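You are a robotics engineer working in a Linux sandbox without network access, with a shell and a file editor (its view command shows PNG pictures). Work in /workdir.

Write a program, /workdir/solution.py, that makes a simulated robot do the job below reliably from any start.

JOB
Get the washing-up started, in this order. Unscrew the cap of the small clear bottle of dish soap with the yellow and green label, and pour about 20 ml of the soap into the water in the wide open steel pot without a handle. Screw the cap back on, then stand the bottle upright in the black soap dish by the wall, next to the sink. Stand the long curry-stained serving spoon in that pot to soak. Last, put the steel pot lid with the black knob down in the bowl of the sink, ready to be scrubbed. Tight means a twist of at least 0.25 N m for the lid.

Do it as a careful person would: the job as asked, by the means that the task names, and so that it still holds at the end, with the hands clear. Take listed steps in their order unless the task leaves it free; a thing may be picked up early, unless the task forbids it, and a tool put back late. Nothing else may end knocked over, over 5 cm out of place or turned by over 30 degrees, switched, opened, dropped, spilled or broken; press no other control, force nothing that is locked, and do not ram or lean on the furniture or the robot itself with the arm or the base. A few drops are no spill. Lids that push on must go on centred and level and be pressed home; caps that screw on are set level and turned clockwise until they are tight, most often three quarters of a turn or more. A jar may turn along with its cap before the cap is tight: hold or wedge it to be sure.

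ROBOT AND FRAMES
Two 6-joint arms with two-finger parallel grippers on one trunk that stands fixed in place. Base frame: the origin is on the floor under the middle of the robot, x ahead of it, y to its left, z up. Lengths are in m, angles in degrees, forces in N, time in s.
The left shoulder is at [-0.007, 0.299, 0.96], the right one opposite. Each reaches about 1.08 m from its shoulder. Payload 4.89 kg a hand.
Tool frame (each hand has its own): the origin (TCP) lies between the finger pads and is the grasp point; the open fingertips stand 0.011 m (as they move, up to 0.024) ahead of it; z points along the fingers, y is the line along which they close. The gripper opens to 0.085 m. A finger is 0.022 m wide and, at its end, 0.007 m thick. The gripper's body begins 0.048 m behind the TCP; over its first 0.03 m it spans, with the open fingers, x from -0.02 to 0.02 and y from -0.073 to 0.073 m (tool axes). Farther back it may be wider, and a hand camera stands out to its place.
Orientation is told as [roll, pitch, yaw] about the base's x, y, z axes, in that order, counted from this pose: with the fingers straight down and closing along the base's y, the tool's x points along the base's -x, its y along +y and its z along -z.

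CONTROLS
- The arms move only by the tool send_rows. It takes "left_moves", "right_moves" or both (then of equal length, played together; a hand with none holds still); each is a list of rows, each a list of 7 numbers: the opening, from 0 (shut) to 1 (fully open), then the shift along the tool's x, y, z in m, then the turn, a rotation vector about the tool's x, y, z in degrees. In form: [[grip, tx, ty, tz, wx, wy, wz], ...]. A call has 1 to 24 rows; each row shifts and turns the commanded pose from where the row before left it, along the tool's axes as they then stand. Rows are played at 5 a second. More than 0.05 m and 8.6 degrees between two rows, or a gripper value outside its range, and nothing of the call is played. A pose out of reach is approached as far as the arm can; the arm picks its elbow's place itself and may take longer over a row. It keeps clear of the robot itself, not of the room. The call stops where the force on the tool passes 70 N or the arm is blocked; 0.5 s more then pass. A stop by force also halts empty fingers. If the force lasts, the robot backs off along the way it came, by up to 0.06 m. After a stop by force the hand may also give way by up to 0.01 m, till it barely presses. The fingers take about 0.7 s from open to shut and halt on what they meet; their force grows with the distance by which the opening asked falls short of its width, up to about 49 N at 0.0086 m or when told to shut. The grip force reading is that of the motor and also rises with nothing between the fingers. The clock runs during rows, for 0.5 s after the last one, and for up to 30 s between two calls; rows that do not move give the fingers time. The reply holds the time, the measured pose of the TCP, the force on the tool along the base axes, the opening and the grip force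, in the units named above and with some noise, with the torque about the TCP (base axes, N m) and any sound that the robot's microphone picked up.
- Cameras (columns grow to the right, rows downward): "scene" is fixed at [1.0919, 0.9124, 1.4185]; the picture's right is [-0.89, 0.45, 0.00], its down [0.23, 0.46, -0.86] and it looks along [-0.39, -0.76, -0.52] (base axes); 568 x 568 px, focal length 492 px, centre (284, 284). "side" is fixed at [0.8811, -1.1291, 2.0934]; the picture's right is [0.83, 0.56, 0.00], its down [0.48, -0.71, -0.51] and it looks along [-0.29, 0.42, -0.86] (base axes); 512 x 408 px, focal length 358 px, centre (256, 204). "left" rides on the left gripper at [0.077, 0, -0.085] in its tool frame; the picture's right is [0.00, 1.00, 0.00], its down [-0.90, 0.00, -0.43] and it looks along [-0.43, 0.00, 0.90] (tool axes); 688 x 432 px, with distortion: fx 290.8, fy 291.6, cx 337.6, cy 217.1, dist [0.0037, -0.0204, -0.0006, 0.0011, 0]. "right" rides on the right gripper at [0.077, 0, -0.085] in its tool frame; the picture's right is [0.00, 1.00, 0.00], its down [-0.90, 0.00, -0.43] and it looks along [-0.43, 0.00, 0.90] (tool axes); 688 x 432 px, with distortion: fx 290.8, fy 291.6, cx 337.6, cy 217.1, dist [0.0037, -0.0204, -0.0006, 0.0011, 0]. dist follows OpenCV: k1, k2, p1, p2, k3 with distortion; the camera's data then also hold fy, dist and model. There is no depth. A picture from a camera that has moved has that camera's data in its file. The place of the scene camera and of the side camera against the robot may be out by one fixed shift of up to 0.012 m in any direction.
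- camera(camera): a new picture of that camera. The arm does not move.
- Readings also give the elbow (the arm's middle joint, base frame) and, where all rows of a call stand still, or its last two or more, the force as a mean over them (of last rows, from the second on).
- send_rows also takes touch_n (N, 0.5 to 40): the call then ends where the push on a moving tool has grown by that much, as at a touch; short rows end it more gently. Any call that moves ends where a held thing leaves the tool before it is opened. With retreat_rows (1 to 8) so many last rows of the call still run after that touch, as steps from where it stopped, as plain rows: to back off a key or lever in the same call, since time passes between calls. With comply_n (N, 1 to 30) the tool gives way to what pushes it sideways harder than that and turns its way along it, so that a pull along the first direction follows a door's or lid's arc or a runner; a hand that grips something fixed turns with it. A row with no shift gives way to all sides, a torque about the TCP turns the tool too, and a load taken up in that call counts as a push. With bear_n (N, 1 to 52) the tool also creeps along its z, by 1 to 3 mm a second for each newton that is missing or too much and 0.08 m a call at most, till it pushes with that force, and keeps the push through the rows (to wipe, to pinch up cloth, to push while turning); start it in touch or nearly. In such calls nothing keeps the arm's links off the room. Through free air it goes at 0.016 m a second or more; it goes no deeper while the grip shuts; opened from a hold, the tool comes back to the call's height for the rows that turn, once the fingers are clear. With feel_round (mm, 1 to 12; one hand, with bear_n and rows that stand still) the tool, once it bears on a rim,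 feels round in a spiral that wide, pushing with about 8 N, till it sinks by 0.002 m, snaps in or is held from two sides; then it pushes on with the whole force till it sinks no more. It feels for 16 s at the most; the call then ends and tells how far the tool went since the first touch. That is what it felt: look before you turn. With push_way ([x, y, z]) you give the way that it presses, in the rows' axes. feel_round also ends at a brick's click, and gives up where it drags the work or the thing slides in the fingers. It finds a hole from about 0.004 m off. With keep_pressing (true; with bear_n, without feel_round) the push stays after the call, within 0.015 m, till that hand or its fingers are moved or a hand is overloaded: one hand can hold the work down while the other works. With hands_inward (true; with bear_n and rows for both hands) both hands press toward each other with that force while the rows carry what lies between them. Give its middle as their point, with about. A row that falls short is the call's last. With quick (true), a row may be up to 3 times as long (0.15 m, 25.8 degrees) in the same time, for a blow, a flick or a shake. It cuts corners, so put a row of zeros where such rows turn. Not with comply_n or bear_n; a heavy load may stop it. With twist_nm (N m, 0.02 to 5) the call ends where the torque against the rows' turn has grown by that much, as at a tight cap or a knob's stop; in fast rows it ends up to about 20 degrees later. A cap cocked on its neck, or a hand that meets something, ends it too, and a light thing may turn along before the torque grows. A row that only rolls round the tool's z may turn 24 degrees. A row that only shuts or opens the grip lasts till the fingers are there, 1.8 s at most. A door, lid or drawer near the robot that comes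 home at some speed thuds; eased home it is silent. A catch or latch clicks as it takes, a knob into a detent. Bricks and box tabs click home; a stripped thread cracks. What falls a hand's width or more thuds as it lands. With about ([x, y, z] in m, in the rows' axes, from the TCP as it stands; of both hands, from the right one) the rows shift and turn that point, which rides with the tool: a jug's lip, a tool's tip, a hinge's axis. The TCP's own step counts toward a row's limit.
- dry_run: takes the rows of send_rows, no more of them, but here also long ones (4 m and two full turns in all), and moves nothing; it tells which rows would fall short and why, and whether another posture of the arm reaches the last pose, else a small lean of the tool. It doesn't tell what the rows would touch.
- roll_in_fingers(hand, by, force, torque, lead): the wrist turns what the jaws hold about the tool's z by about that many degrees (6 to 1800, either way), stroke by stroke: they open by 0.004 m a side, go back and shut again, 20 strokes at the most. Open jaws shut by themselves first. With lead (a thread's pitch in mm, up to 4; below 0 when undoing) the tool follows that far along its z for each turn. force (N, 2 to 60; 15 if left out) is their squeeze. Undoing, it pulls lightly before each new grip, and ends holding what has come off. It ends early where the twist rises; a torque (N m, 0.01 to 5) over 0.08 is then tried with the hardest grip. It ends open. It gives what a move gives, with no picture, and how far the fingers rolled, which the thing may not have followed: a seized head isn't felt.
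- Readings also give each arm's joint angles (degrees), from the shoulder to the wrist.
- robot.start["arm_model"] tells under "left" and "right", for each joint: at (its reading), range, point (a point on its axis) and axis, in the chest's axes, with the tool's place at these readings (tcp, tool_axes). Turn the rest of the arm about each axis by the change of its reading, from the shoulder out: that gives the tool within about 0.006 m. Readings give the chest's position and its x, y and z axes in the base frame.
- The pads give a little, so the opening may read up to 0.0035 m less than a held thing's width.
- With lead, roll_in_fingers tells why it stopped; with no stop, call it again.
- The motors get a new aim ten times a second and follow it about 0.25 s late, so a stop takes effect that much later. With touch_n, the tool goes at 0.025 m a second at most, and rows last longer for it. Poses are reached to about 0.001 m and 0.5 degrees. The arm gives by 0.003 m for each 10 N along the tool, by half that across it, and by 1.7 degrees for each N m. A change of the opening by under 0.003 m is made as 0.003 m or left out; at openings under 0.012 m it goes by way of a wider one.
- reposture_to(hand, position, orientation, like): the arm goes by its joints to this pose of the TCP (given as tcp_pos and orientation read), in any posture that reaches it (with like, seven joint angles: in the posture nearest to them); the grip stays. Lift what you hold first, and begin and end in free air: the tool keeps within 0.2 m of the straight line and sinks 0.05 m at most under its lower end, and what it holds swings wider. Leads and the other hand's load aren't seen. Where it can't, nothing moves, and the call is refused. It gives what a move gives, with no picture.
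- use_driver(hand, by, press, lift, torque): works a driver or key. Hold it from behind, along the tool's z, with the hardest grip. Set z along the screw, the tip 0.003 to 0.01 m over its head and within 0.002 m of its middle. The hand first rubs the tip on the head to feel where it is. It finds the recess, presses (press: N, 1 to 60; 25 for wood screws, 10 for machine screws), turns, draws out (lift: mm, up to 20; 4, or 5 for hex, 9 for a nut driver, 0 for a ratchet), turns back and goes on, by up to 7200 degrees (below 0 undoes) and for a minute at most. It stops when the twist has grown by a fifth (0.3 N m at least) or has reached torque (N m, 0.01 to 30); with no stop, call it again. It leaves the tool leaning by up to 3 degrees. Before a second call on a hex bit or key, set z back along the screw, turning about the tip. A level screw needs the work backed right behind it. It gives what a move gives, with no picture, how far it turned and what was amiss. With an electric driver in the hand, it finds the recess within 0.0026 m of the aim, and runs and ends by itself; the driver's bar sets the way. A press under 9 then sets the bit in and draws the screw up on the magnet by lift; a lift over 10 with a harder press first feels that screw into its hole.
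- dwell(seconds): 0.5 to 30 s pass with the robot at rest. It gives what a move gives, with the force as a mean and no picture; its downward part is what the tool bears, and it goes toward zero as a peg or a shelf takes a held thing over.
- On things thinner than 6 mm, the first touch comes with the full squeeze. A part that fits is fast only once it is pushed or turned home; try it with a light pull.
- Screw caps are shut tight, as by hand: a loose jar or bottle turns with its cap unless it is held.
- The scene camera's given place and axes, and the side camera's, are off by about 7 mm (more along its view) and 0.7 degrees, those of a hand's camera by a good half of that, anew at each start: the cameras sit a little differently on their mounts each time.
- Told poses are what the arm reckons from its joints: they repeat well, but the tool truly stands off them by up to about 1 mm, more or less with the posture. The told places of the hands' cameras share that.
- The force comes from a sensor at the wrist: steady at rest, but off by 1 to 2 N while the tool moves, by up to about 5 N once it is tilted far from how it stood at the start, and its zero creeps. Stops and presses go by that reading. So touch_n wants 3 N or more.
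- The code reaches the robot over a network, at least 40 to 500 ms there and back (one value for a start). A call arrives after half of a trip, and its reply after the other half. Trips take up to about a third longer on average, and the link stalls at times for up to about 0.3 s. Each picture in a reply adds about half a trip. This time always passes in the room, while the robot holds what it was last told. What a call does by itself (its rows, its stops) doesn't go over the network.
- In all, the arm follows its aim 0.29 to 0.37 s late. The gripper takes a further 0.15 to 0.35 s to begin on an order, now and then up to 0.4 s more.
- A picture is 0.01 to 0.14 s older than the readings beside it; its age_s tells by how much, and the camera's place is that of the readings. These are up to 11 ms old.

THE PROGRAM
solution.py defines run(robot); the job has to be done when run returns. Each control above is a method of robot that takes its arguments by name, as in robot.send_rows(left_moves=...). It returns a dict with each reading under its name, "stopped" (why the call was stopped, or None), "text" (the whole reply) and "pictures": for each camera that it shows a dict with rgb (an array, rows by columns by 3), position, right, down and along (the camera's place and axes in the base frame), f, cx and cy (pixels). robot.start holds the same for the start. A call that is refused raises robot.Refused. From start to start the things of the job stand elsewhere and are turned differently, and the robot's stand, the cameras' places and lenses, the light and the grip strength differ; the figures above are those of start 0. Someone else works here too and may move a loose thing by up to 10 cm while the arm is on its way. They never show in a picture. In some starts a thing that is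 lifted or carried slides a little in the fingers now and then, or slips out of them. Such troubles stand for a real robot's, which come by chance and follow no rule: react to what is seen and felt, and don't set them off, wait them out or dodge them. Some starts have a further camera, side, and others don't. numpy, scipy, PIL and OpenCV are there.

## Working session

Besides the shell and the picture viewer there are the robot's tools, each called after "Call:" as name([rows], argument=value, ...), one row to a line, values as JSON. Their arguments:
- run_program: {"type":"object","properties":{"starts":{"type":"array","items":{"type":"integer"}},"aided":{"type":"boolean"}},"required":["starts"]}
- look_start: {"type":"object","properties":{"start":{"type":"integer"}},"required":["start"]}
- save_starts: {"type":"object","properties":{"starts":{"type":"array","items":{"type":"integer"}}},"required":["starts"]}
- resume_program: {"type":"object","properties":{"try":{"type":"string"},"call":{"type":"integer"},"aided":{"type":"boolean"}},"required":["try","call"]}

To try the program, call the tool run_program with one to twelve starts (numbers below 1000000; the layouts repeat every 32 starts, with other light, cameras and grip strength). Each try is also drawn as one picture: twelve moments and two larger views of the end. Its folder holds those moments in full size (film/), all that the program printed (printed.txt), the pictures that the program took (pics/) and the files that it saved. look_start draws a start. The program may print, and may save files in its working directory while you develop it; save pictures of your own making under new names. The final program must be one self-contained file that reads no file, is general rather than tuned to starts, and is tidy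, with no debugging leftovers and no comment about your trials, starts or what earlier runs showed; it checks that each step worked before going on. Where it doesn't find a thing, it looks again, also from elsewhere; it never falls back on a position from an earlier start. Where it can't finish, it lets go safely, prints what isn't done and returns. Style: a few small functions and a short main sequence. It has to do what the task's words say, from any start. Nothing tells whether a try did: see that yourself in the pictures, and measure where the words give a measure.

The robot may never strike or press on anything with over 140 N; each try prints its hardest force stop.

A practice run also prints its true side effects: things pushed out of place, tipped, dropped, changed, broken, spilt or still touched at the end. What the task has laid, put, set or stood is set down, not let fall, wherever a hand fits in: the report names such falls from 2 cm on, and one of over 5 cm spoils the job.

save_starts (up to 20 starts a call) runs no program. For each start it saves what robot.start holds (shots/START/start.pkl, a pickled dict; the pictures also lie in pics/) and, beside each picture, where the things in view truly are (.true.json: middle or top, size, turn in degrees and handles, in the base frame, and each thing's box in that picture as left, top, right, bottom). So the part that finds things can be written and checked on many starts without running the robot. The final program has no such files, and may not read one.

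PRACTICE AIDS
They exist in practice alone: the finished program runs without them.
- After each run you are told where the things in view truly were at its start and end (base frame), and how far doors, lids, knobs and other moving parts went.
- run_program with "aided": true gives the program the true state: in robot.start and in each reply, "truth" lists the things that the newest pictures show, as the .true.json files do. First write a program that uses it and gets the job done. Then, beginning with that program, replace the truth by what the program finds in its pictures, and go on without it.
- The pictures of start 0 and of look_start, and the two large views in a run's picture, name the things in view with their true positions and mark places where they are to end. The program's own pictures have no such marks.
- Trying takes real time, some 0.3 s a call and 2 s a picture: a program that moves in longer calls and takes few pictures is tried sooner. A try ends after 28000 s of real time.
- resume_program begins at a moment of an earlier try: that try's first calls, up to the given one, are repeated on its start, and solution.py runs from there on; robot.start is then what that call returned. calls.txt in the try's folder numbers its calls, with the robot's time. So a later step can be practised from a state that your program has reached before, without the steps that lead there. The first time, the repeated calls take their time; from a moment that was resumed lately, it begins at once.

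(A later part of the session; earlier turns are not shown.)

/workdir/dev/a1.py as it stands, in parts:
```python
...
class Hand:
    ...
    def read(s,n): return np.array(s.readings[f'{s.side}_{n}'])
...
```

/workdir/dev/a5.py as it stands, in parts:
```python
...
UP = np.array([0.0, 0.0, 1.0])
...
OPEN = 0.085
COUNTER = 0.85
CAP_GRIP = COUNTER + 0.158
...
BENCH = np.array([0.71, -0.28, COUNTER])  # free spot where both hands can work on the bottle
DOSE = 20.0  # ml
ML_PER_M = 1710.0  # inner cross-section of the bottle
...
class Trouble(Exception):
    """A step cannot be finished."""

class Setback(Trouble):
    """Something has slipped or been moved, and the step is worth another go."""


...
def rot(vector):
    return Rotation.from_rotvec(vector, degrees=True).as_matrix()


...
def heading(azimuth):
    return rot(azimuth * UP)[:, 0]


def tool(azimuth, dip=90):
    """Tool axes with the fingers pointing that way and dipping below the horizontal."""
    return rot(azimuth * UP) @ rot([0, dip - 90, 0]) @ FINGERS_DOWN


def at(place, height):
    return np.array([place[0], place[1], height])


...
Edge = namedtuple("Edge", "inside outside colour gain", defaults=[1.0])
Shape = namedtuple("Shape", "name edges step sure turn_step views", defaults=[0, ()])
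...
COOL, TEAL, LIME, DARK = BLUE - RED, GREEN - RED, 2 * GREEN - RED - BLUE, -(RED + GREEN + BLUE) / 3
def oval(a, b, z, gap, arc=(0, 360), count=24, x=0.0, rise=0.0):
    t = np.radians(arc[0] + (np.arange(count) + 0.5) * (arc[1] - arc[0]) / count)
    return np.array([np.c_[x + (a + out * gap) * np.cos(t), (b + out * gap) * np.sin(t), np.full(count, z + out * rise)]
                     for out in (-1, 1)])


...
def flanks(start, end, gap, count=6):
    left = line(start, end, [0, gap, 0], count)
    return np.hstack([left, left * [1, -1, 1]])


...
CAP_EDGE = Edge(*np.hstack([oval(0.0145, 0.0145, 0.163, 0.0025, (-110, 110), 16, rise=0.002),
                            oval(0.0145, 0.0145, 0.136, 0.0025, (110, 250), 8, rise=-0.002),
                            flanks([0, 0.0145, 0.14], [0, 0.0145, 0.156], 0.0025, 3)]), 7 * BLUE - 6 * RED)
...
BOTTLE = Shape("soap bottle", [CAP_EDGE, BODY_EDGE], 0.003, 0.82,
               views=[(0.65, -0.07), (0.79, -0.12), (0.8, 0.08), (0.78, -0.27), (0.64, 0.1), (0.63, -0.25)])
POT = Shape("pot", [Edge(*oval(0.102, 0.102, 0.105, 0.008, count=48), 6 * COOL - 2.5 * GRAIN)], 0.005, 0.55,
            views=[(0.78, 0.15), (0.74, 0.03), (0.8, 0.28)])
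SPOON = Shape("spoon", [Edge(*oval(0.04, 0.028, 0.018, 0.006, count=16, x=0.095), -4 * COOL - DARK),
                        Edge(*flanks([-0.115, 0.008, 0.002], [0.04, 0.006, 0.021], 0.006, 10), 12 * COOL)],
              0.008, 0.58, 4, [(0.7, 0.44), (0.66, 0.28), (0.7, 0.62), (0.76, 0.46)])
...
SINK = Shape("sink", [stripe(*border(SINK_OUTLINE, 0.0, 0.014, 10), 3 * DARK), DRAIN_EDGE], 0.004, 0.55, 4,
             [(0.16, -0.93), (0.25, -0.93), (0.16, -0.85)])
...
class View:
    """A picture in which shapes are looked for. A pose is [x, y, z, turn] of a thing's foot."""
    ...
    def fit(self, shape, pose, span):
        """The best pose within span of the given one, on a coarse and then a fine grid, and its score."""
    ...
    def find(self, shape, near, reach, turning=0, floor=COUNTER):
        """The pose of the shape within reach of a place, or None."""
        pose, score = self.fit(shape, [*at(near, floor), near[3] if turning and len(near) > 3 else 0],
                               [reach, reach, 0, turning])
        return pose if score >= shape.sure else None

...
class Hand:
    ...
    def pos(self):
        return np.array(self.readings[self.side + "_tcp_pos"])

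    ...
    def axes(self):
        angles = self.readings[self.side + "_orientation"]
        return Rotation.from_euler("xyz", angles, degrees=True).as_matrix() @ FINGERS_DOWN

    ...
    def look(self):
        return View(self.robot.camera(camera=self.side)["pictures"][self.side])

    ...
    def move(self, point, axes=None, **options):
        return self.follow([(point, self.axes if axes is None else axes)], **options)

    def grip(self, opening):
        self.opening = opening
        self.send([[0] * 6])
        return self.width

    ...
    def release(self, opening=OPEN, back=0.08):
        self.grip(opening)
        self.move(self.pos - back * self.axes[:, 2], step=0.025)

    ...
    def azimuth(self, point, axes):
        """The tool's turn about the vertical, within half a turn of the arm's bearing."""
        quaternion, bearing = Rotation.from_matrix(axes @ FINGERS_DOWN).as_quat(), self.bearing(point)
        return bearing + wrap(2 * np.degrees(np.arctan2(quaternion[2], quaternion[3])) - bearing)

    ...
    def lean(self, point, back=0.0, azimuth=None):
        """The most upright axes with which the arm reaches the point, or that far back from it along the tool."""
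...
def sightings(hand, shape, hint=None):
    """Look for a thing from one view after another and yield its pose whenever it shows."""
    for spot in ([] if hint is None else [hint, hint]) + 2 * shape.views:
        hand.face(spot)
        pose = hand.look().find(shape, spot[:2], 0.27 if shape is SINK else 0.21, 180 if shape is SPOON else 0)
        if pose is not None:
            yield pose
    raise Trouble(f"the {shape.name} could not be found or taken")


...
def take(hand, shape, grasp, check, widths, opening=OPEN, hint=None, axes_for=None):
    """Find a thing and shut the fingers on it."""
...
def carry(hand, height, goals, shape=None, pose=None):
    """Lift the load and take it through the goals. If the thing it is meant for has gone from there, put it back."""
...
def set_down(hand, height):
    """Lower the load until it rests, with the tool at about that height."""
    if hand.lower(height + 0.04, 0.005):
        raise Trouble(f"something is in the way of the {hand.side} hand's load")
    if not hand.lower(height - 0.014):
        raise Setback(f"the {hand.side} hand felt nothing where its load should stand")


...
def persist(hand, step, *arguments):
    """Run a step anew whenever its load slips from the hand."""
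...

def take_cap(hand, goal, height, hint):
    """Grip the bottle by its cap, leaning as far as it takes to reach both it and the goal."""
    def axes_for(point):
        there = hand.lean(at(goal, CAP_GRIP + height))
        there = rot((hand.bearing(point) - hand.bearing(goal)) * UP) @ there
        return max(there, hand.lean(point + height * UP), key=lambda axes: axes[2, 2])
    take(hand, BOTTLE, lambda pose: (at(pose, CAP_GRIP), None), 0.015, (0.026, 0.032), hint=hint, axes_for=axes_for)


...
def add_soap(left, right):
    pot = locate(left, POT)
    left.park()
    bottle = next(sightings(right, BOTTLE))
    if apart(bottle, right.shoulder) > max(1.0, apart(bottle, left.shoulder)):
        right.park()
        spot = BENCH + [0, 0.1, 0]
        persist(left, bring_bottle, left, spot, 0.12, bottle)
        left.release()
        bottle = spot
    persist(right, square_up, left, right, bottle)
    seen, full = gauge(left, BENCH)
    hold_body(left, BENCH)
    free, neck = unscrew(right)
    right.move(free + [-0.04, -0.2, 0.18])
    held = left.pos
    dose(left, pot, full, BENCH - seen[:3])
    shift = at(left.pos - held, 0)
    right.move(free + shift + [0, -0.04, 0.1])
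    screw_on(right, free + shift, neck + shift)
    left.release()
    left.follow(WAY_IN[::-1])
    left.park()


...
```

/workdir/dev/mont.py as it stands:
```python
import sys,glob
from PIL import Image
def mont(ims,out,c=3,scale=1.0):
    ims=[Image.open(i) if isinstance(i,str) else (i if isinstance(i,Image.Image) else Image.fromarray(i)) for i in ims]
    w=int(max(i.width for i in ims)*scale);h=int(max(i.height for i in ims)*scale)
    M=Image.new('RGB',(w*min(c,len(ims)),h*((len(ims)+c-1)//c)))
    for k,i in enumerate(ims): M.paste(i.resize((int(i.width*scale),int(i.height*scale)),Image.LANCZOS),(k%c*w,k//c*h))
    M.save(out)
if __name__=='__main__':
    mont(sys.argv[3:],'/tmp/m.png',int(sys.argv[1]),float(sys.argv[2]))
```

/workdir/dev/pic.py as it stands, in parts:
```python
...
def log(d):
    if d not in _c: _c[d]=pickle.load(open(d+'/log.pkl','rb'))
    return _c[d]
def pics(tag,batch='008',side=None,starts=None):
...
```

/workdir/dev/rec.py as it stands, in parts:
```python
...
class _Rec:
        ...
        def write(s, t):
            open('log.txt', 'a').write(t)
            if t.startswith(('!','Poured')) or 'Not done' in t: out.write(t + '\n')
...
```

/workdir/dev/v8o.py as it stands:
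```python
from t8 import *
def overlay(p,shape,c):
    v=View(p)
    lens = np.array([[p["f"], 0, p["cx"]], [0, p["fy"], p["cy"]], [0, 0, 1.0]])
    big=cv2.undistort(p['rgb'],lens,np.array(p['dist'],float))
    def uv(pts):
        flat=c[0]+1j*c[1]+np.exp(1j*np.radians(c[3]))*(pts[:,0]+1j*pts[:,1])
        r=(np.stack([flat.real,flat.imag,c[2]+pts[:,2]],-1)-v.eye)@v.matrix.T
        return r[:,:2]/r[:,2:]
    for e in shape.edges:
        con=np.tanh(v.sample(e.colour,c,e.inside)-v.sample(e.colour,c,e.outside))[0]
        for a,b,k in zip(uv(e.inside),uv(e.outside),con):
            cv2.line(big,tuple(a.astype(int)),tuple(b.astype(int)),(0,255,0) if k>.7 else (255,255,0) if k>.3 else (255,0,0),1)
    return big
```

Call:
run_program(starts=[32,35,36,37,38,40,48,50,52,55,56,58], aided=true)

```text
start 32: the program ran to its end; ended at 388 s after 146 calls; force stops 0; side effects: none; picture: runs/013_start32/film.png
truly, at the start (base frame, m): dish soap bottle middle [0.697, -0.003, 0.93], turned 21.0 degrees; rice pot middle [0.8, 0.25, 0.902], turned -180.0 degrees; black soap dish top [0.555, -1.184, 0.854], turned 180.0 degrees; serving spoon middle [0.754, 0.498, 0.861], turned 56.0 degrees; pot lid middle [0.739, -0.95, 0.878], turned -83.0 degrees; sink top [0.14, -1.0, 0.68], turned -180.0 degrees; lid middle [0.697, -0.003, 1.002], turned 21.0 degrees
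truly, at the end (base frame, m): dish soap bottle middle [0.487, -1.182, 0.934], turned -81.0 degrees; rice pot middle [0.8, 0.25, 0.902], turned -180.0 degrees; black soap dish top [0.555, -1.184, 0.854], turned 180.0 degrees; serving spoon middle [0.825, 0.203, 0.929], turned 122.0 degrees; rice pot top [0.8, 0.25, 0.854], turned -180.0 degrees; pot lid middle [0.126, -0.983, 0.708], turned -132.0 degrees; sink top [0.14, -1.0, 0.68], turned -180.0 degrees; left tap handle middle [0.211, -1.181, 1.093], turned to 0.0 degrees (shut 0.0, open 90.0); right tap handle middle [0.069, -1.181, 1.093], turned to 0.0 degrees (shut 0.0, open 90.0); tap spout middle [0.14, -1.182, 1.223], turned to 0.0 degrees (shut 0.0, open -75.0); lid middle [0.487, -1.182, 1.007], turned -69.0 degrees
truly, parts that move: spray bottle trigger turns from 0 (shut) to 20 (open) degrees: -0 at the start, -0 to -0 on the way, -0 at the end; sink wall socket switch turns from -7 (shut) to 7 (open) degrees: -7 at the start, -7 to -7 on the way, -7 at the end; left tap handle turns from 0 (shut) to 90 (open) degrees: 0 at the start, 0 to 0 on the way, 0 at the end; tap spout turns from 0 (shut) to -75 (open) degrees: 0 at the start, 0 to 0 on the way, 0 at the end; right tap handle turns from 0 (shut) to 90 (open) degrees: 0 at the start, 0 to 0 on the way, 0 at the end; dial turns from 0 (shut) to 355 (open) degrees: 0 at the start, 0 to 0 on the way, 0 at the end; kettle switch turns from 0 (shut) to 14 (open) degrees: 0 at the start, 0 to 0 on the way, 0 at the end; stop cock knob turns from 0 (shut) to 180 (open) degrees: 180 at the start, 180 to 180 on the way, 180 at the end
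Poured 22 ml of soap.

start 35: the program ran to its end; ended at 400 s after 151 calls; force stops 0; side effects: none; picture: runs/013_start35/film.png
truly, at the start (base frame, m): dish soap bottle middle [0.88, -0.226, 0.93], turned -113.0 degrees; rice pot middle [0.782, 0.157, 0.902], turned -39.0 degrees; black soap dish top [0.605, -1.284, 0.854], turned 180.0 degrees; serving spoon middle [0.751, 0.421, 0.861], turned -170.0 degrees; rice pot top [0.782, 0.157, 0.854], turned -39.0 degrees; pot lid middle [0.694, -0.894, 0.878], turned 38.0 degrees; sink top [0.19, -1.1, 0.68], turned -180.0 degrees
truly, at the end (base frame, m): dish soap bottle middle [0.543, -1.279, 0.934], turned -81.0 degrees; rice pot middle [0.782, 0.157, 0.902], turned -39.0 degrees; black soap dish top [0.605, -1.284, 0.854], turned -180.0 degrees; serving spoon middle [0.812, 0.101, 0.932], turned 118.0 degrees; rice pot top [0.782, 0.157, 0.854], turned -39.0 degrees; pot lid middle [0.181, -1.085, 0.708], turned -6.0 degrees; sink top [0.19, -1.1, 0.68], turned -180.0 degrees; left tap handle middle [0.261, -1.281, 1.093], turned to 0.0 degrees (shut 0.0, open 90.0); right tap handle middle [0.119, -1.281, 1.093], turned to 0.0 degrees (shut 0.0, open 90.0); tap spout middle [0.19, -1.282, 1.223], turned to 0.0 degrees (shut 0.0, open -75.0); lid middle [0.543, -1.279, 1.007], turned 171.0 degrees
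truly, parts that move: left tap handle turns from 0 (shut) to 90 (open) degrees: 0 at the start, 0 to 0 on the way, 0 at the end; tap spout turns from 0 (shut) to -75 (open) degrees: 0 at the start, 0 to 0 on the way, 0 at the end; sink wall socket switch turns from -7 (shut) to 7 (open) degrees: -7 at the start, -7 to -7 on the way, -7 at the end; right tap handle turns from 0 (shut) to 90 (open) degrees: 0 at the start, 0 to 0 on the way, 0 at the end; dial turns from 0 (shut) to 355 (open) degrees: 0 at the start, 0 to 0 on the way, 0 at the end; hob front left knob turns from 0 (shut) to 160 (open) degrees: 0 at the start, 0 to 0 on the way, 0 at the end; stop cock knob turns from 0 (shut) to 180 (open) degrees: 180 at the start, 180 to 180 on the way, 180 at the end
Poured 20 ml of soap.

start 36: the program ran to its end; ended at 439 s after 161 calls; force stops 0; side effects: none; picture: runs/013_start36/film.png
truly, at the start (base frame, m): dish soap bottle middle [0.7, -0.068, 0.93], turned 162.0 degrees; rice pot middle [0.756, 0.15, 0.902], turned -146.0 degrees; black soap dish top [0.554, -1.334, 0.854], turned 180.0 degrees; serving spoon middle [0.743, 0.508, 0.861], turned 110.0 degrees; rice pot top [0.756, 0.15, 0.854], turned -146.0 degrees; pot lid middle [0.697, -0.915, 0.878], turned 164.0 degrees; sink top [0.14, -1.15, 0.68], turned 180.0 degrees; lid middle [0.7, -0.068, 1.002], turned 162.0 degrees
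truly, at the end (base frame, m): dish soap bottle middle [0.496, -1.325, 0.934], turned -84.0 degrees; rice pot middle [0.756, 0.15, 0.902], turned -146.0 degrees; black soap dish top [0.554, -1.334, 0.854], turned 180.0 degrees; serving spoon middle [0.768, 0.099, 0.928], turned 114.0 degrees; rice pot top [0.756, 0.15, 0.854], turned -146.0 degrees; pot lid middle [0.141, -1.136, 0.708], turned 112.0 degrees; left tap handle middle [0.21, -1.331, 1.093], turned to 0.0 degrees (shut 0.0, open 90.0); right tap handle middle [0.068, -1.331, 1.093], turned to 0.0 degrees (shut 0.0, open 90.0); tap spout middle [0.139, -1.332, 1.223], turned to 0.0 degrees (shut 0.0, open -75.0); lid middle [0.496, -1.325, 1.007], turned -110.0 degrees
truly, parts that move: left tap handle turns from 0 (shut) to 90 (open) degrees: 0 at the start, 0 to 0 on the way, 0 at the end; sink wall socket switch turns from -7 (shut) to 7 (open) degrees: -7 at the start, -7 to -7 on the way, -7 at the end; tap spout turns from 0 (shut) to -75 (open) degrees: 0 at the start, 0 to 0 on the way, 0 at the end; right tap handle turns from 0 (shut) to 90 (open) degrees: 0 at the start, 0 to 0 on the way, 0 at the end; dial turns from 0 (shut) to 355 (open) degrees: 0 at the start, 0 to 0 on the way, 0 at the end; hob front left knob turns from 0 (shut) to 160 (open) degrees: 0 at the start, 0 to 0 on the way, 0 at the end; hob back left knob turns from 0 (shut) to 160 (open) degrees: 0 at the start, 0 to 0 on the way, 0 at the end; kettle switch turns from 0 (shut) to 14 (open) degrees: 0 at the start, 0 to 0 on the way, 0 at the end
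Poured 21 ml of soap.
! setback: the right hand lost what it held

start 37: the program ran to its end; ended at 78 s after 56 calls; force stops 0; side effects: dish soap tipped; dish soap was dropped, not set down; picture: runs/013_start37/film.png
truly, at the start (base frame, m): dish soap bottle middle [0.947, 0.148, 0.93], turned -25.0 degrees; rice pot middle [0.747, 0.166, 0.902], turned -104.0 degrees; black soap dish top [0.605, -1.234, 0.854], turned 180.0 degrees; serving spoon middle [0.753, 0.597, 0.861], turned 142.0 degrees; pot lid middle [0.674, -0.936, 0.878], turned 42.0 degrees; sink top [0.19, -1.05, 0.68], turned -180.0 degrees
truly, at the end (base frame, m): dish soap bottle middle [0.925, 0.04, 0.871], turned -11.0 degrees; rice pot middle [0.747, 0.166, 0.902], turned -104.0 degrees; black soap dish top [0.605, -1.234, 0.854], turned 180.0 degrees; serving spoon middle [0.753, 0.597, 0.861], turned 142.0 degrees; rice pot top [0.747, 0.166, 0.854], turned -104.0 degrees; pot lid middle [0.674, -0.936, 0.878], turned 42.0 degrees; sink top [0.19, -1.05, 0.68], turned -180.0 degrees
truly, parts that move: spray bottle trigger turns from 0 (shut) to 20 (open) degrees: -0 at the start, -0 to -0 on the way, -0 at the end; soap dispenser pump slides from 0 (shut) to 13 (open) mm: -0 at the start, -0 to -0 on the way, -0 at the end
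! setback: the left hand lost what it held
Not done: soap into the pot and cap back on; bottle into the soap dish; spoon into the pot; lid into the sink (the soap bottle could not be found or taken).

start 38: the program ran to its end; ended at 390 s after 159 calls; force stops 0; side effects: none; picture: runs/013_start38/film.png
truly, at the start (base frame, m): dish soap bottle middle [0.654, -0.001, 0.93], turned -71.0 degrees; rice pot middle [0.831, 0.17, 0.902], turned -1.0 degrees; black soap dish top [0.555, -1.234, 0.854], turned 180.0 degrees; serving spoon middle [0.716, 0.474, 0.861], turned 121.0 degrees; rice pot top [0.831, 0.17, 0.854], turned -1.0 degrees; pot lid middle [0.659, -0.913, 0.878], turned 101.0 degrees; sink top [0.14, -1.05, 0.68], turned -180.0 degrees; lid middle [0.654, -0.001, 1.002], turned -71.0 degrees
truly, at the end (base frame, m): dish soap bottle middle [0.496, -1.228, 0.934], turned -82.0 degrees; rice pot middle [0.831, 0.17, 0.902], turned -1.0 degrees; black soap dish top [0.555, -1.234, 0.854], turned 180.0 degrees; serving spoon middle [0.853, 0.123, 0.928], turned 116.0 degrees; rice pot top [0.831, 0.17, 0.854], turned -1.0 degrees; pot lid middle [0.136, -1.035, 0.708], turned 59.0 degrees; sink top [0.14, -1.05, 0.68], turned -180.0 degrees; left tap handle middle [0.211, -1.231, 1.093], turned to 0.0 degrees (shut 0.0, open 90.0); tap spout middle [0.14, -1.232, 1.223], turned to 0.0 degrees (shut 0.0, open -75.0); right tap handle middle [0.069, -1.231, 1.093], turned to 0.0 degrees (shut 0.0, open 90.0); lid middle [0.496, -1.228, 1.007], turned -167.0 degrees
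truly, parts that move: spray bottle trigger turns from 0 (shut) to 20 (open) degrees: -0 at the start, -0 to -0 on the way, -0 at the end; left tap handle turns from 0 (shut) to 90 (open) degrees: 0 at the start, 0 to 0 on the way, 0 at the end; sink wall socket switch turns from -7 (shut) to 7 (open) degrees: -7 at the start, -7 to -7 on the way, -7 at the end; tap spout turns from 0 (shut) to -75 (open) degrees: 0 at the start, 0 to 0 on the way, 0 at the end; right tap handle turns from 0 (shut) to 90 (open) degrees: 0 at the start, 0 to 0 on the way, 0 at the end; dial turns from 0 (shut) to 355 (open) degrees: 0 at the start, 0 to 0 on the way, 0 at the end; hob front left knob turns from 0 (shut) to 160 (open) degrees: 0 at the start, 0 to 0 on the way, 0 at the end; stop cock knob turns from 0 (shut) to 180 (open) degrees: 180 at the start, 180 to 180 on the way, 180 at the end
Poured 22 ml of soap.
! setback: the right hand lost what it held

start 40: the program ran to its end; ended at 437 s after 148 calls; force stops 0; side effects: none; picture: runs/013_start40/film.png
truly, at the start (base frame, m): dish soap bottle middle [0.678, -0.003, 0.93], turned -38.0 degrees; rice pot middle [0.756, 0.177, 0.902], turned -10.0 degrees; black soap dish top [0.554, -1.284, 0.854], turned 180.0 degrees; serving spoon middle [0.727, 0.546, 0.861], turned -21.0 degrees; rice pot top [0.756, 0.177, 0.854], turned -10.0 degrees; pot lid middle [0.725, -0.882, 0.878], turned 11.0 degrees; lid middle [0.678, -0.003, 1.002], turned -38.0 degrees
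truly, at the end (base frame, m): dish soap bottle middle [0.5, -1.276, 0.934], turned -83.0 degrees; rice pot middle [0.756, 0.177, 0.902], turned -10.0 degrees; black soap dish top [0.554, -1.284, 0.854], turned 180.0 degrees; serving spoon middle [0.802, 0.217, 0.931], turned -134.0 degrees; rice pot top [0.756, 0.177, 0.854], turned -10.0 degrees; pot lid middle [0.139, -1.088, 0.708], turned -39.0 degrees; left tap handle middle [0.21, -1.281, 1.093], turned to 0.0 degrees (shut 0.0, open 90.0); right tap handle middle [0.068, -1.281, 1.093], turned to 0.0 degrees (shut 0.0, open 90.0); tap spout middle [0.139, -1.282, 1.223], turned to 0.0 degrees (shut 0.0, open -75.0); lid middle [0.5, -1.276, 1.007], turned -140.0 degrees
truly, parts that move: left tap handle turns from 0 (shut) to 90 (open) degrees: 0 at the start, 0 to 0 on the way, 0 at the end; sink wall socket switch turns from -7 (shut) to 7 (open) degrees: -7 at the start, -7 to -7 on the way, -7 at the end; tap spout turns from 0 (shut) to -75 (open) degrees: 0 at the start, 0 to 0 on the way, 0 at the end; right tap handle turns from 0 (shut) to 90 (open) degrees: 0 at the start, 0 to 0 on the way, 0 at the end; dial turns from 0 (shut) to 355 (open) degrees: 0 at the start, 0 to 0 on the way, 0 at the end; hob front left knob turns from 0 (shut) to 160 (open) degrees: 0 at the start, 0 to 0 on the way, 0 at the end; hob back left knob turns from 0 (shut) to 160 (open) degrees: 0 at the start, 0 to 0 on the way, 0 at the end; kettle switch turns from 0 (shut) to 14 (open) degrees: 0 at the start, 0 to 0 on the way, 0 at the end
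Poured 20 ml of soap.

start 48: the program ran to its end; ended at 404 s after 157 calls; force stops 0; side effects: none; picture: runs/013_start48/film.png
truly, at the start (base frame, m): dish soap bottle middle [0.677, -0.098, 0.93], turned -168.0 degrees; rice pot middle [0.72, 0.116, 0.902], turned 148.0 degrees; black soap dish top [0.555, -1.284, 0.854], turned 180.0 degrees; serving spoon middle [0.74, 0.509, 0.861], turned 177.0 degrees; rice pot top [0.72, 0.116, 0.854], turned 148.0 degrees; pot lid middle [0.644, -0.936, 0.878], turned 29.0 degrees; sink top [0.14, -1.1, 0.68], turned -180.0 degrees; lid middle [0.677, -0.098, 1.002], turned -168.0 degrees
truly, at the end (base frame, m): dish soap bottle middle [0.499, -1.277, 0.934], turned -63.0 degrees; rice pot middle [0.72, 0.116, 0.902], turned 148.0 degrees; black soap dish top [0.555, -1.284, 0.854], turned 180.0 degrees; serving spoon middle [0.735, 0.067, 0.928], turned 111.0 degrees; rice pot top [0.72, 0.116, 0.854], turned 148.0 degrees; pot lid middle [0.141, -1.091, 0.708], turned -14.0 degrees; sink top [0.14, -1.1, 0.68], turned -180.0 degrees; left tap handle middle [0.211, -1.281, 1.093], turned to 0.0 degrees (shut 0.0, open 90.0); tap spout middle [0.14, -1.282, 1.223], turned to 0.0 degrees (shut 0.0, open -75.0); right tap handle middle [0.069, -1.281, 1.093], turned to 0.0 degrees (shut 0.0, open 90.0); lid middle [0.499, -1.277, 1.007], turned -75.0 degrees
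truly, parts that move: left tap handle turns from 0 (shut) to 90 (open) degrees: 0 at the start, 0 to 0 on the way, 0 at the end; sink wall socket switch turns from -7 (shut) to 7 (open) degrees: -7 at the start, -7 to -7 on the way, -7 at the end; tap spout turns from 0 (shut) to -75 (open) degrees: 0 at the start, 0 to 0 on the way, 0 at the end; right tap handle turns from 0 (shut) to 90 (open) degrees: 0 at the start, 0 to 0 on the way, 0 at the end; dial turns from 0 (shut) to 355 (open) degrees: 0 at the start, 0 to 0 on the way, 0 at the end; hob front left knob turns from 0 (shut) to 160 (open) degrees: 0 at the start, 0 to 0 on the way, 0 at the end; hob back left knob turns from 0 (shut) to 160 (open) degrees: 0 at the start, 0 to 0 on the way, 0 at the end; stop cock knob turns from 0 (shut) to 180 (open) degrees: 180 at the start, 180 to 180 on the way, 180 at the end
Poured 21 ml of soap.

start 50: the program ran to its end; ended at 376 s after 150 calls; force stops 0; side effects: none; picture: runs/013_start50/film.png
truly, at the start (base frame, m): dish soap bottle middle [0.817, 0.055, 0.93], turned -48.0 degrees; rice pot middle [0.712, 0.239, 0.902], turned -161.0 degrees; black soap dish top [0.555, -1.184, 0.854], turned 180.0 degrees; serving spoon middle [0.695, 0.596, 0.861], turned 33.0 degrees; rice pot top [0.712, 0.239, 0.854], turned -161.0 degrees; pot lid middle [0.695, -0.916, 0.878], turned -168.0 degrees
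truly, at the end (base frame, m): dish soap bottle middle [0.496, -1.178, 0.934], turned -81.0 degrees; rice pot middle [0.712, 0.239, 0.902], turned -161.0 degrees; black soap dish top [0.555, -1.184, 0.854], turned 180.0 degrees; serving spoon middle [0.741, 0.195, 0.928], turned 122.0 degrees; rice pot top [0.712, 0.239, 0.854], turned -161.0 degrees; pot lid middle [0.139, -0.987, 0.708], turned 144.0 degrees; left tap handle middle [0.211, -1.181, 1.093], turned to 0.0 degrees (shut 0.0, open 90.0); right tap handle middle [0.069, -1.181, 1.093], turned to 0.0 degrees (shut 0.0, open 90.0); lid middle [0.496, -1.178, 1.007], turned -137.0 degrees
truly, parts that move: sink wall socket switch turns from -7 (shut) to 7 (open) degrees: -7 at the start, -7 to -7 on the way, -7 at the end; left tap handle turns from 0 (shut) to 90 (open) degrees: 0 at the start, 0 to 0 on the way, 0 at the end; tap spout turns from 0 (shut) to -75 (open) degrees: 0 at the start, 0 to 0 on the way, 0 at the end; right tap handle turns from 0 (shut) to 90 (open) degrees: 0 at the start, 0 to 0 on the way, 0 at the end; dial turns from 0 (shut) to 355 (open) degrees: 0 at the start, 0 to 0 on the way, 0 at the end; hob front left knob turns from 0 (shut) to 160 (open) degrees: 0 at the start, 0 to 0 on the way, 0 at the end; kettle switch turns from 0 (shut) to 14 (open) degrees: 0 at the start, 0 to 0 on the way, 0 at the end; stop cock knob turns from 0 (shut) to 180 (open) degrees: 180 at the start, 180 to 180 on the way, 180 at the end
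Poured 22 ml of soap.

start 52: the program ran to its end; ended at 399 s after 148 calls; force stops 0; side effects: none; picture: runs/013_start52/film.png
truly, at the start (base frame, m): dish soap bottle middle [0.656, -0.106, 0.93], turned -23.0 degrees; rice pot middle [0.728, 0.083, 0.902], turned -97.0 degrees; black soap dish top [0.555, -1.334, 0.854], turned 180.0 degrees; serving spoon middle [0.714, 0.465, 0.861], turned -112.0 degrees; rice pot top [0.728, 0.083, 0.854], turned -97.0 degrees; pot lid middle [0.519, -0.931, 0.878], turned -97.0 degrees; sink top [0.14, -1.15, 0.68], turned -180.0 degrees; lid middle [0.656, -0.106, 1.002], turned -23.0 degrees
truly, at the end (base frame, m): dish soap bottle middle [0.499, -1.327, 0.934], turned -83.0 degrees; rice pot middle [0.728, 0.083, 0.902], turned -97.0 degrees; black soap dish top [0.555, -1.334, 0.854], turned 180.0 degrees; serving spoon middle [0.774, 0.117, 0.93], turned -140.0 degrees; rice pot top [0.728, 0.083, 0.854], turned -97.0 degrees; pot lid middle [0.132, -1.14, 0.708], turned -132.0 degrees; sink top [0.14, -1.15, 0.68], turned -180.0 degrees; left tap handle middle [0.211, -1.331, 1.093], turned to 0.0 degrees (shut 0.0, open 90.0); right tap handle middle [0.069, -1.331, 1.093], turned to 0.0 degrees (shut 0.0, open 90.0); tap spout middle [0.14, -1.332, 1.223], turned to 0.0 degrees (shut 0.0, open -75.0); lid middle [0.499, -1.327, 1.007], turned -115.0 degrees
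truly, parts that move: left tap handle turns from 0 (shut) to 90 (open) degrees: 0 at the start, 0 to 0 on the way, 0 at the end; sink wall socket switch turns from -7 (shut) to 7 (open) degrees: -7 at the start, -7 to -7 on the way, -7 at the end; tap spout turns from 0 (shut) to -75 (open) degrees: 0 at the start, 0 to 0 on the way, 0 at the end; right tap handle turns from 0 (shut) to 90 (open) degrees: 0 at the start, 0 to 0 on the way, 0 at the end; dial turns from 0 (shut) to 355 (open) degrees: 0 at the start, 0 to 0 on the way, 0 at the end; hob front left knob turns from 0 (shut) to 160 (open) degrees: 0 at the start, 0 to 0 on the way, 0 at the end; hob back left knob turns from 0 (shut) to 160 (open) degrees: 0 at the start, 0 to 0 on the way, 0 at the end; stop cock knob turns from 0 (shut) to 180 (open) degrees: 180 at the start, 180 to 180 on the way, 180 at the end
Poured 22 ml of soap.

start 55: the program ran to its end; ended at 425 s after 154 calls; force stops 0; side effects: none; picture: runs/013_start55/film.png
truly, at the start (base frame, m): dish soap bottle middle [0.727, -0.135, 0.93], turned -24.0 degrees; rice pot middle [0.719, 0.05, 0.902], turned 87.0 degrees; black soap dish top [0.554, -1.334, 0.854], turned 180.0 degrees; serving spoon middle [0.698, 0.263, 0.861], turned -176.0 degrees; rice pot top [0.719, 0.05, 0.854], turned 87.0 degrees; pot lid middle [0.597, -1.088, 0.878], turned 1.0 degrees; sink top [0.14, -1.15, 0.68], turned 180.0 degrees
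truly, at the end (base frame, m): dish soap bottle middle [0.494, -1.326, 0.934], turned -84.0 degrees; rice pot middle [0.719, 0.05, 0.902], turned 87.0 degrees; black soap dish top [0.554, -1.334, 0.854], turned 180.0 degrees; serving spoon middle [0.77, 0.079, 0.93], turned -143.0 degrees; rice pot top [0.719, 0.05, 0.854], turned 87.0 degrees; pot lid middle [0.136, -1.14, 0.708], turned -33.0 degrees; left tap handle middle [0.21, -1.331, 1.093], turned to 0.0 degrees (shut 0.0, open 90.0); tap spout middle [0.139, -1.332, 1.223], turned to 0.0 degrees (shut 0.0, open -75.0); lid middle [0.494, -1.326, 1.007], turned -115.0 degrees
truly, parts that move: left tap handle turns from 0 (shut) to 90 (open) degrees: 0 at the start, 0 to 0 on the way, 0 at the end; sink wall socket switch turns from -7 (shut) to 7 (open) degrees: -7 at the start, -7 to -7 on the way, -7 at the end; tap spout turns from 0 (shut) to -75 (open) degrees: 0 at the start, 0 to 0 on the way, 0 at the end; right tap handle turns from 0 (shut) to 90 (open) degrees: 0 at the start, 0 to 0 on the way, 0 at the end; dial turns from 0 (shut) to 355 (open) degrees: 0 at the start, 0 to 0 on the way, 0 at the end; kettle switch turns from 0 (shut) to 14 (open) degrees: 0 at the start, 0 to 0 on the way, 0 at the end; stop cock knob turns from 0 (shut) to 180 (open) degrees: 180 at the start, 180 to 180 on the way, 180 at the end
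Poured 20 ml of soap.

start 56: the program ran to its end; ended at 409 s after 150 calls; force stops 0; side effects: none; picture: runs/013_start56/film.png
truly, at the start (base frame, m): dish soap bottle middle [0.911, -0.035, 0.93], turned -61.0 degrees; rice pot middle [0.819, 0.19, 0.902], turned -174.0 degrees; black soap dish top [0.605, -1.284, 0.854], turned 180.0 degrees; serving spoon middle [0.791, 0.394, 0.861], turned -7.0 degrees; rice pot top [0.819, 0.19, 0.854], turned -174.0 degrees; pot lid middle [0.796, -0.917, 0.878], turned -175.0 degrees; sink top [0.19, -1.1, 0.68], turned -180.0 degrees
truly, at the end (base frame, m): dish soap bottle middle [0.543, -1.277, 0.934], turned -67.0 degrees; rice pot middle [0.819, 0.19, 0.902], turned -174.0 degrees; black soap dish top [0.605, -1.284, 0.854], turned 180.0 degrees; serving spoon middle [0.842, 0.22, 0.923], turned -117.0 degrees; rice pot top [0.819, 0.19, 0.854], turned -174.0 degrees; pot lid middle [0.189, -1.087, 0.708], turned 138.0 degrees; sink top [0.19, -1.1, 0.68], turned -180.0 degrees; left tap handle middle [0.261, -1.281, 1.093], turned to 0.0 degrees (shut 0.0, open 90.0); right tap handle middle [0.119, -1.281, 1.093], turned to 0.0 degrees (shut 0.0, open 90.0); tap spout middle [0.19, -1.282, 1.223], turned to 0.0 degrees (shut 0.0, open -75.0); lid middle [0.543, -1.277, 1.007], turned -144.0 degrees
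truly, parts that move: left tap handle turns from 0 (shut) to 90 (open) degrees: 0 at the start, 0 to 0 on the way, 0 at the end; tap spout turns from 0 (shut) to -75 (open) degrees: 0 at the start, 0 to 0 on the way, 0 at the end; sink wall socket switch turns from -7 (shut) to 7 (open) degrees: -7 at the start, -7 to -7 on the way, -7 at the end; right tap handle turns from 0 (shut) to 90 (open) degrees: 0 at the start, 0 to 0 on the way, 0 at the end; dial turns from 0 (shut) to 355 (open) degrees: 0 at the start, 0 to 0 on the way, 0 at the end; kettle switch turns from 0 (shut) to 14 (open) degrees: 0 at the start, 0 to 0 on the way, 0 at the end
Poured 20 ml of soap.

start 58: the program ran to its end; ended at 419 s after 164 calls; force stops 0; side effects: none; picture: runs/013_start58/film.png
truly, at the start (base frame, m): dish soap bottle middle [0.832, -0.033, 0.93], turned 100.0 degrees; rice pot middle [0.864, 0.135, 0.902], turned 81.0 degrees; black soap dish top [0.605, -1.234, 0.854], turned 180.0 degrees; serving spoon middle [0.818, 0.504, 0.861], turned 100.0 degrees; pot lid middle [0.563, -0.922, 0.878], turned -19.0 degrees; sink top [0.19, -1.05, 0.68], turned -180.0 degrees
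truly, at the end (base frame, m): dish soap bottle middle [0.548, -1.226, 0.934], turned -79.0 degrees; rice pot middle [0.864, 0.135, 0.902], turned 81.0 degrees; black soap dish top [0.605, -1.234, 0.854], turned 180.0 degrees; serving spoon middle [0.884, 0.085, 0.929], turned 114.0 degrees; rice pot top [0.864, 0.135, 0.854], turned 81.0 degrees; pot lid middle [0.188, -1.035, 0.708], turned -59.0 degrees; sink top [0.19, -1.05, 0.68], turned -180.0 degrees; left tap handle middle [0.261, -1.231, 1.093], turned to 0.0 degrees (shut 0.0, open 90.0); right tap handle middle [0.119, -1.231, 1.093], turned to 0.0 degrees (shut 0.0, open 90.0); tap spout middle [0.19, -1.232, 1.223], turned to 0.0 degrees (shut 0.0, open -75.0); lid middle [0.548, -1.226, 1.007], turned -165.0 degrees
truly, parts that move: left tap handle turns from 0 (shut) to 90 (open) degrees: 0 at the start, 0 to 0 on the way, 0 at the end; tap spout turns from 0 (shut) to -75 (open) degrees: 0 at the start, 0 to 0 on the way, 0 at the end; sink wall socket switch turns from -7 (shut) to 7 (open) degrees: -7 at the start, -7 to -7 on the way, -7 at the end; right tap handle turns from 0 (shut) to 90 (open) degrees: 0 at the start, 0 to 0 on the way, 0 at the end; dial turns from 0 (shut) to 355 (open) degrees: 0 at the start, 0 to 0 on the way, 0 at the end; hob front left knob turns from 0 (shut) to 160 (open) degrees: 0 at the start, 0 to 0 on the way, 0 at the end; kettle switch turns from 0 (shut) to 14 (open) degrees: 0 at the start, 0 to 0 on the way, 0 at the end; stop cock knob turns from 0 (shut) to 180 (open) degrees: 180 at the start, 180 to 180 on the way, 180 at the end
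Poured 19 ml of soap.
```

```bash
cd /workdir; grep -h -B1 setback runs/0{08,09,10,11,12,13}_start*/log.txt | grep -v '^--' | cut -c1-220 | grep stop; grep -l "left the tool" runs/*/log.txt; echo; head -22 runs/013_start37/log.txt | cut -c1-200; cd dev; python3 - <<'E'
from pic import *
for d in sorted(glob.glob('/workdir/runs/01[0-3]_start*')):
    try: L=log(d)
    except Exception: continue
    for i,e in enumerate(L):
        if 'left the tool' in (e['stopped'] or ''):
            side='left' if 'left_moves' in e['args'] else 'right'
            z0=[x[side+'_tcp_pos'] for x in L[:i] if side+'_tcp_pos' in x][-1]
            print(d[-11:],i,side,e['stack'][3:7],'from',z0,'to',e[side+'_tcp_pos'],e['stopped'][:18],len(e['args'][side+'_moves']),e[side+'_width'],e.get('sound'),re.findall(r'[^\n]*(?:thud|heard|sound)[^\n]*',e['text']))
E
```

```text
  stop 116 346.4 carry<soak_spoon<<lambda> stopped in row 5 (left hand): the held thing left the tool; the commanded p [0.7479, 0.337, 0.9409] [0.4924, -1.1337, 1.1852]
  stop 139 383.1 carry<sink_lid<<lambda> stopped in row 5 (right hand): the held thing left the tool; the commanded  [0.5521, 0.4996, 1.1989] [0.6994, -0.9167, 0.9749]
  stop 22 38.6 carry<bring_bottle<add_soap<<lambda> stopped in row 6 (left hand): the held thing left the tool; the commanded p [0.9495, 0.1408, 1.0912] [0.5515, -0.5002, 1.2001]
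  stop 137 340.1 carry<sink_lid<<lambda> stopped in row 5 (right hand): the held thing left the tool; the commanded  [0.5504, 0.5005, 1.1998] [0.6592, -0.9148, 0.9761]
runs/008_start19/log.txt
runs/008_start6/log.txt
runs/010_start23/log.txt
runs/012_start7/log.txt
runs/013_start36/log.txt
runs/013_start37/log.txt
runs/013_start38/log.txt

PIC 2 left sightings<locate<add_soap<<lambda>
  fit pot [  0.7577   0.1536   0.85   -10.2355] 0.8 
PIC 4 left locate<add_soap<<lambda>
  fit pot [ 0.7618  0.1588  0.85   -5.9972] 0.74 
PIC 7 right sightings<add_soap<<lambda>
  fit soap bottle [ 0.8218  0.0705  0.85   34.202 ] 0.35 LOW
PIC 9 right sightings<add_soap<<lambda>
  fit soap bottle [ 0.9772 -0.1959  0.85   -9.7263] 0.63 LOW
PIC 11 right sightings<add_soap<<lambda>
  fit soap bottle [ 0.9569  0.1581  0.85   25.9697] 0.96 
PIC 14 left sightings<take<take_cap<bring_bottle<add_soap<<lambda>
  fit soap bottle [  0.9518   0.1396   0.85   -13.0335] 0.99 
PIC 16 left close_in<take<take_cap<bring_bottle<add_soap<<lambda>
  fit soap bottle [ 0.9502  0.1404  0.85   -8.3736] 1.0 
PIC 18 left close_in<take<take_cap<bring_bottle<add_soap<<lambda>
  fit soap bottle [ 0.9501  0.1414  0.85   -8.7149] 1.0 
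  stop 22 38.6 carry<bring_bottle<add_soap<<lambda> stopped in row 6 (left hand): the held thing left the tool; the commanded p [0.9495, 0.1408, 1.0912] [0.5515, -0.5002, 1.2001]
! setback: the left hand lost what it held
PIC 26 left sightings<take<take_cap<bring_bottle<add_soap<<lambda>
  fit soap bottle [  1.0949   0.0891   0.85   -15.4676] 0.48 LOW
PIC 28 left sightings<take<take_cap<bring_bottle<add_soap<<lambda>
  fit soap bottle [ 1.0245  0.3524  0.85   29.0896] 0.5 LOW
010_start23 19 right ['move', 'lift', 'bring_bottle', 'square_up'] from [0.7238, -0.1311, 1.0078] to [0.7229, -0.131, 1.0686] stopped in row 5 ( 5 0.0 None []
/012_start7 115 left ['carry', 'soak_spoon', 'persist', '<lambda>'] from [0.7479, 0.3371, 0.877] to [0.7479, 0.337, 0.9409] stopped in row 5 ( 12 0.0 None []
013_start36 138 right ['carry', 'sink_lid', 'persist', '<lambda>'] from [0.6986, -0.9166, 0.9054] to [0.6994, -0.9167, 0.9749] stopped in row 5 ( 5 0.0265 None []
013_start37 21 left ['carry', 'bring_bottle', 'persist', 'add_soap'] from [0.9498, 0.1405, 1.0077] to [0.9495, 0.1408, 1.0912] stopped in row 6 ( 8 0.0 None ['heard: thud']
013_start38 136 right ['carry', 'sink_lid', 'persist', '<lambda>'] from [0.6591, -0.9147, 0.9058] to [0.6592, -0.9148, 0.9761] stopped in row 5 ( 5 0.0 None []
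```

View /workdir/runs/013_start37/film.png

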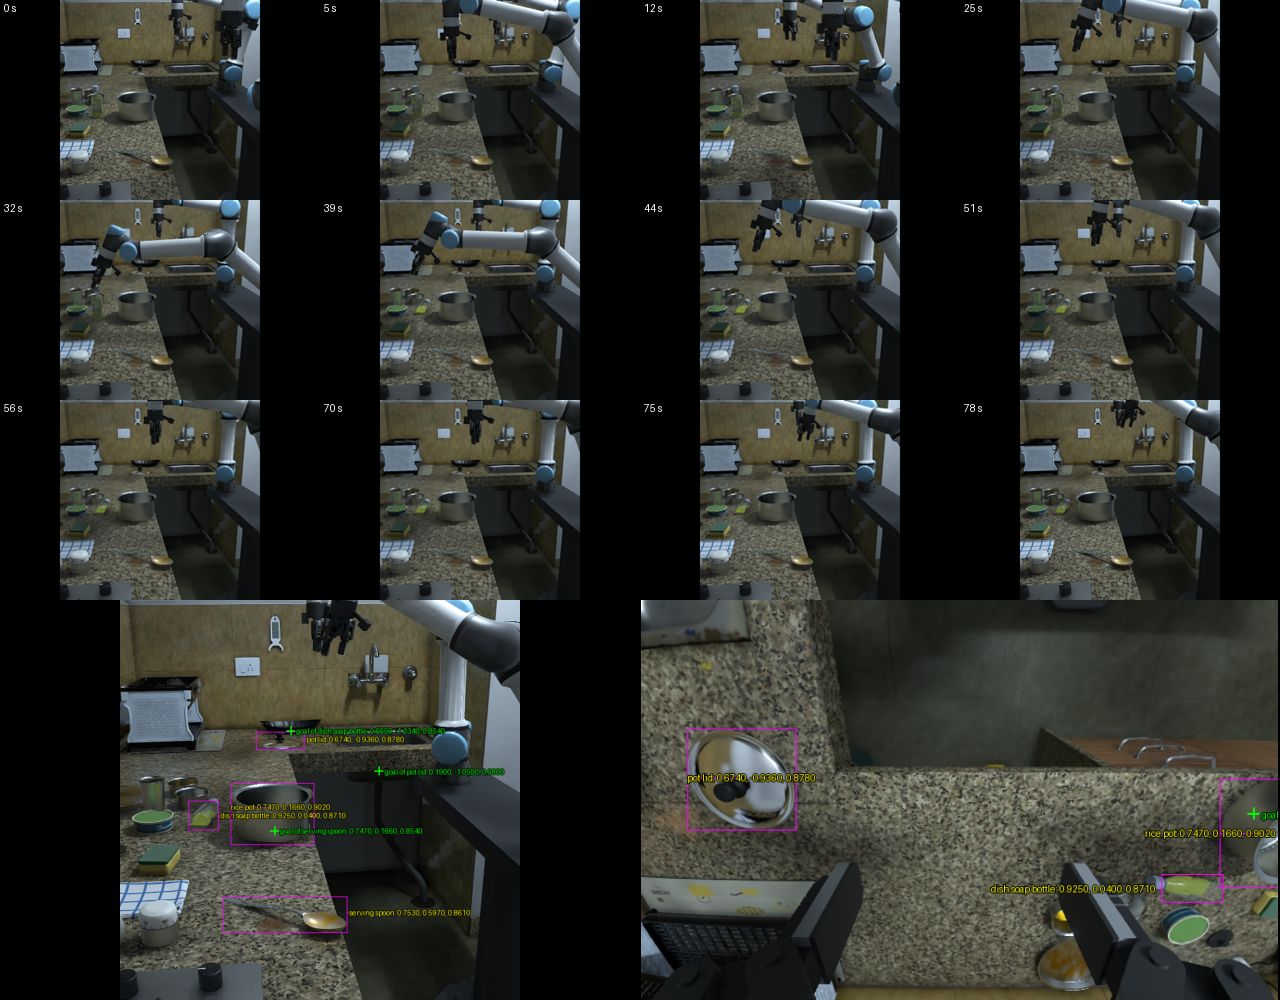

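```bash
cd /workdir/dev
cp a5.py a6.py; python3 - <<'E'
s=open('a6.py').read()
def rep(a,b):
    global s
    assert s.count(a)==1,(a,s.count(a)); s=s.replace(a,b)
rep('''DOSE = 20.0''','''HANDOVER = BENCH + [0, 0.1, 0]  # free spot that either hand reaches from above
DOSE = 20.0''')
rep('''class Setback(Trouble):''','''class Missing(Trouble):
    """A thing shows from none of its views, or cannot be gripped."""


class Setback(Trouble):''')
rep('''raise Trouble(f"the {shape.name} could not be found or taken")''','''raise Missing(f"the {shape.name} could not be found or taken")''')
rep('''POT = Shape(''','''FALLEN = Shape("soap bottle", [Edge(*oval(0.015, 0.015, 0.021, 0.007, count=12, x=-0.002), CAP_EDGE.colour),
                               Edge(*flanks([-0.13, 0.029, 0.021], [-0.08, 0.029, 0.021], 0.016), 3 * LIME, 1.3)],
               0.006, 0.8, 6, BOTTLE.views)
POT = Shape(''')
rep('''        pose = hand.look().find(shape, spot[:2], 0.27 if shape is SINK else 0.21, 180 if shape is SPOON else 0)
''','''        reach, turning = 0.27 if shape is SINK else 0.21, 180 if shape is SPOON or shape is FALLEN else 0
        pose = hand.look().find(shape, spot[:2], reach, turning)
''')
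rep('''def take_cap(hand, goal, height, hint):''','''def stand_up(hand, hint):
    """Lay the fallen bottle along the worktop's edge, take its cap anew at a slant and swing it upright."""
    def by_cap(place, axes, height=0.021):
        return at(place, COUNTER + height) - 0.013 * axes[:, 2], axes

    take(hand, FALLEN, lambda pose: (by_cap(pose, hand.lean(pose[:3]))[0], pose[3]), 0.028, (0.026, 0.032), 0.055, hint)
    level = tool(90, np.degrees(np.arccos(hand.axes[:, 2] @ heading(hand.azimuth(hand.pos, hand.axes)))))
    carry(hand, 0.13, [by_cap(HANDOVER, level, 0.15)])
    set_down(hand, COUNTER + 0.033)
    hand.grip(0.07)
    hand.move(*by_cap(HANDOVER, tool(90, 115)))
    if not 0.026 < hand.grip(0) < 0.032:
        raise Setback("the cap is not between the fingers")
    carry(hand, 0.03, [by_cap(HANDOVER, tool(0, 25), 0.2)])
    set_down(hand, CAP_GRIP)


def take_cap(hand, goal, height, hint):''')
rep('''    take(hand, BOTTLE, lambda pose: (at(pose, CAP_GRIP), None), 0.015, (0.026, 0.032), hint=hint, axes_for=axes_for)
''','''
    try:
        take(hand, BOTTLE, lambda pose: (at(pose, CAP_GRIP), None), 0.015, (0.026, 0.032), OPEN, hint, axes_for)
    except Missing:
        stand_up(hand, hint)
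        raise Setback("the bottle had fallen over")
''')
rep('''        spot = BENCH + [0, 0.1, 0]
        persist(left, bring_bottle, left, spot, 0.12, bottle)
        left.release()
        bottle = spot
''','''        persist(left, bring_bottle, left, HANDOVER, 0.12, bottle)
        left.release()
        bottle = HANDOVER
''')
open('a6.py','w').write(s)
E
cat > tip.py <<'E'


# ---- development harness: lets the bottle fall over once, to practise the recovery
_bring = bring_bottle
_state = {'done': False}
def bring_bottle(hand, goal, height, hint):
    if not _state['done']:
        _state['done'] = True
        take_cap(hand, goal, height, hint)
        way = float(int(abs(hand.pos[0] * 1e4 + hand.pos[1] * 1e4)) * 47 % 360)
        print('! tipping toward %.0f' % way)
        foot = at(hand.pos, COUNTER); turn = rot(22 * heading(way + 90))
        hand.move(hand.pos + 0.012 * UP)
        try: hand.move(foot + turn @ (hand.pos - foot) , turn @ hand.axes)
        except Trouble as e: print('!', e)
        hand.release()
        raise Setback('practice')
    return _bring(hand, goal, height, hint)
def gauge(*a):
    raise Trouble('practice ends here')
def let_go(hand): pass
E
cat > v14.py <<'E'
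from pic import *
import a6
from a6 import *
from v8o import overlay
P=[p for p in pics('.*','013',starts=[37]) if p['n']>22]
ims=[]
import time
for p in P:
    t=time.time(); v=View(p); c,sc=v.fit(FALLEN,[.9,0,COUNTER,0],[.21,.21,0,180]); print(p['n'],c.round(3),round(float(sc),2),'%.1fs'%(time.time()-t))
    if p['n'] in (26,34): ims.append(overlay(p,FALLEN,c))
mont(ims,'/tmp/a.png',2)
# upright bottles: how does FALLEN score
E
python3 v14.py
```

```text
26 [  0.917  -0.048   0.85  -97.725] 0.98 0.9s
28 [  0.916  -0.048   0.85  -97.556] 0.98 0.8s
30 [  0.913  -0.04    0.85  -91.863] 0.98 0.8s
32 [  0.914  -0.041   0.85  -95.606] 0.99 0.8s
34 [  0.917  -0.044   0.85  -95.739] 0.98 0.8s
36 [  0.913  -0.04    0.85  -95.749] 0.97 0.7s
38 [  0.917  -0.043   0.85  -95.035] 0.97 0.8s
40 [  0.91   -0.04    0.85  -94.307] 0.96 0.7s
42 [  0.914  -0.04    0.85  -91.875] 0.98 0.7s
44 [  0.914  -0.041   0.85  -95.251] 0.99 0.7s
46 [  0.916  -0.044   0.85  -95.62 ] 0.98 0.8s
48 [  0.912  -0.039   0.85  -94.632] 0.97 0.7s
50 [  0.917  -0.044   0.85  -95.048] 0.97 0.7s
52 [  0.91   -0.039   0.85  -94.133] 0.95 0.7s
```

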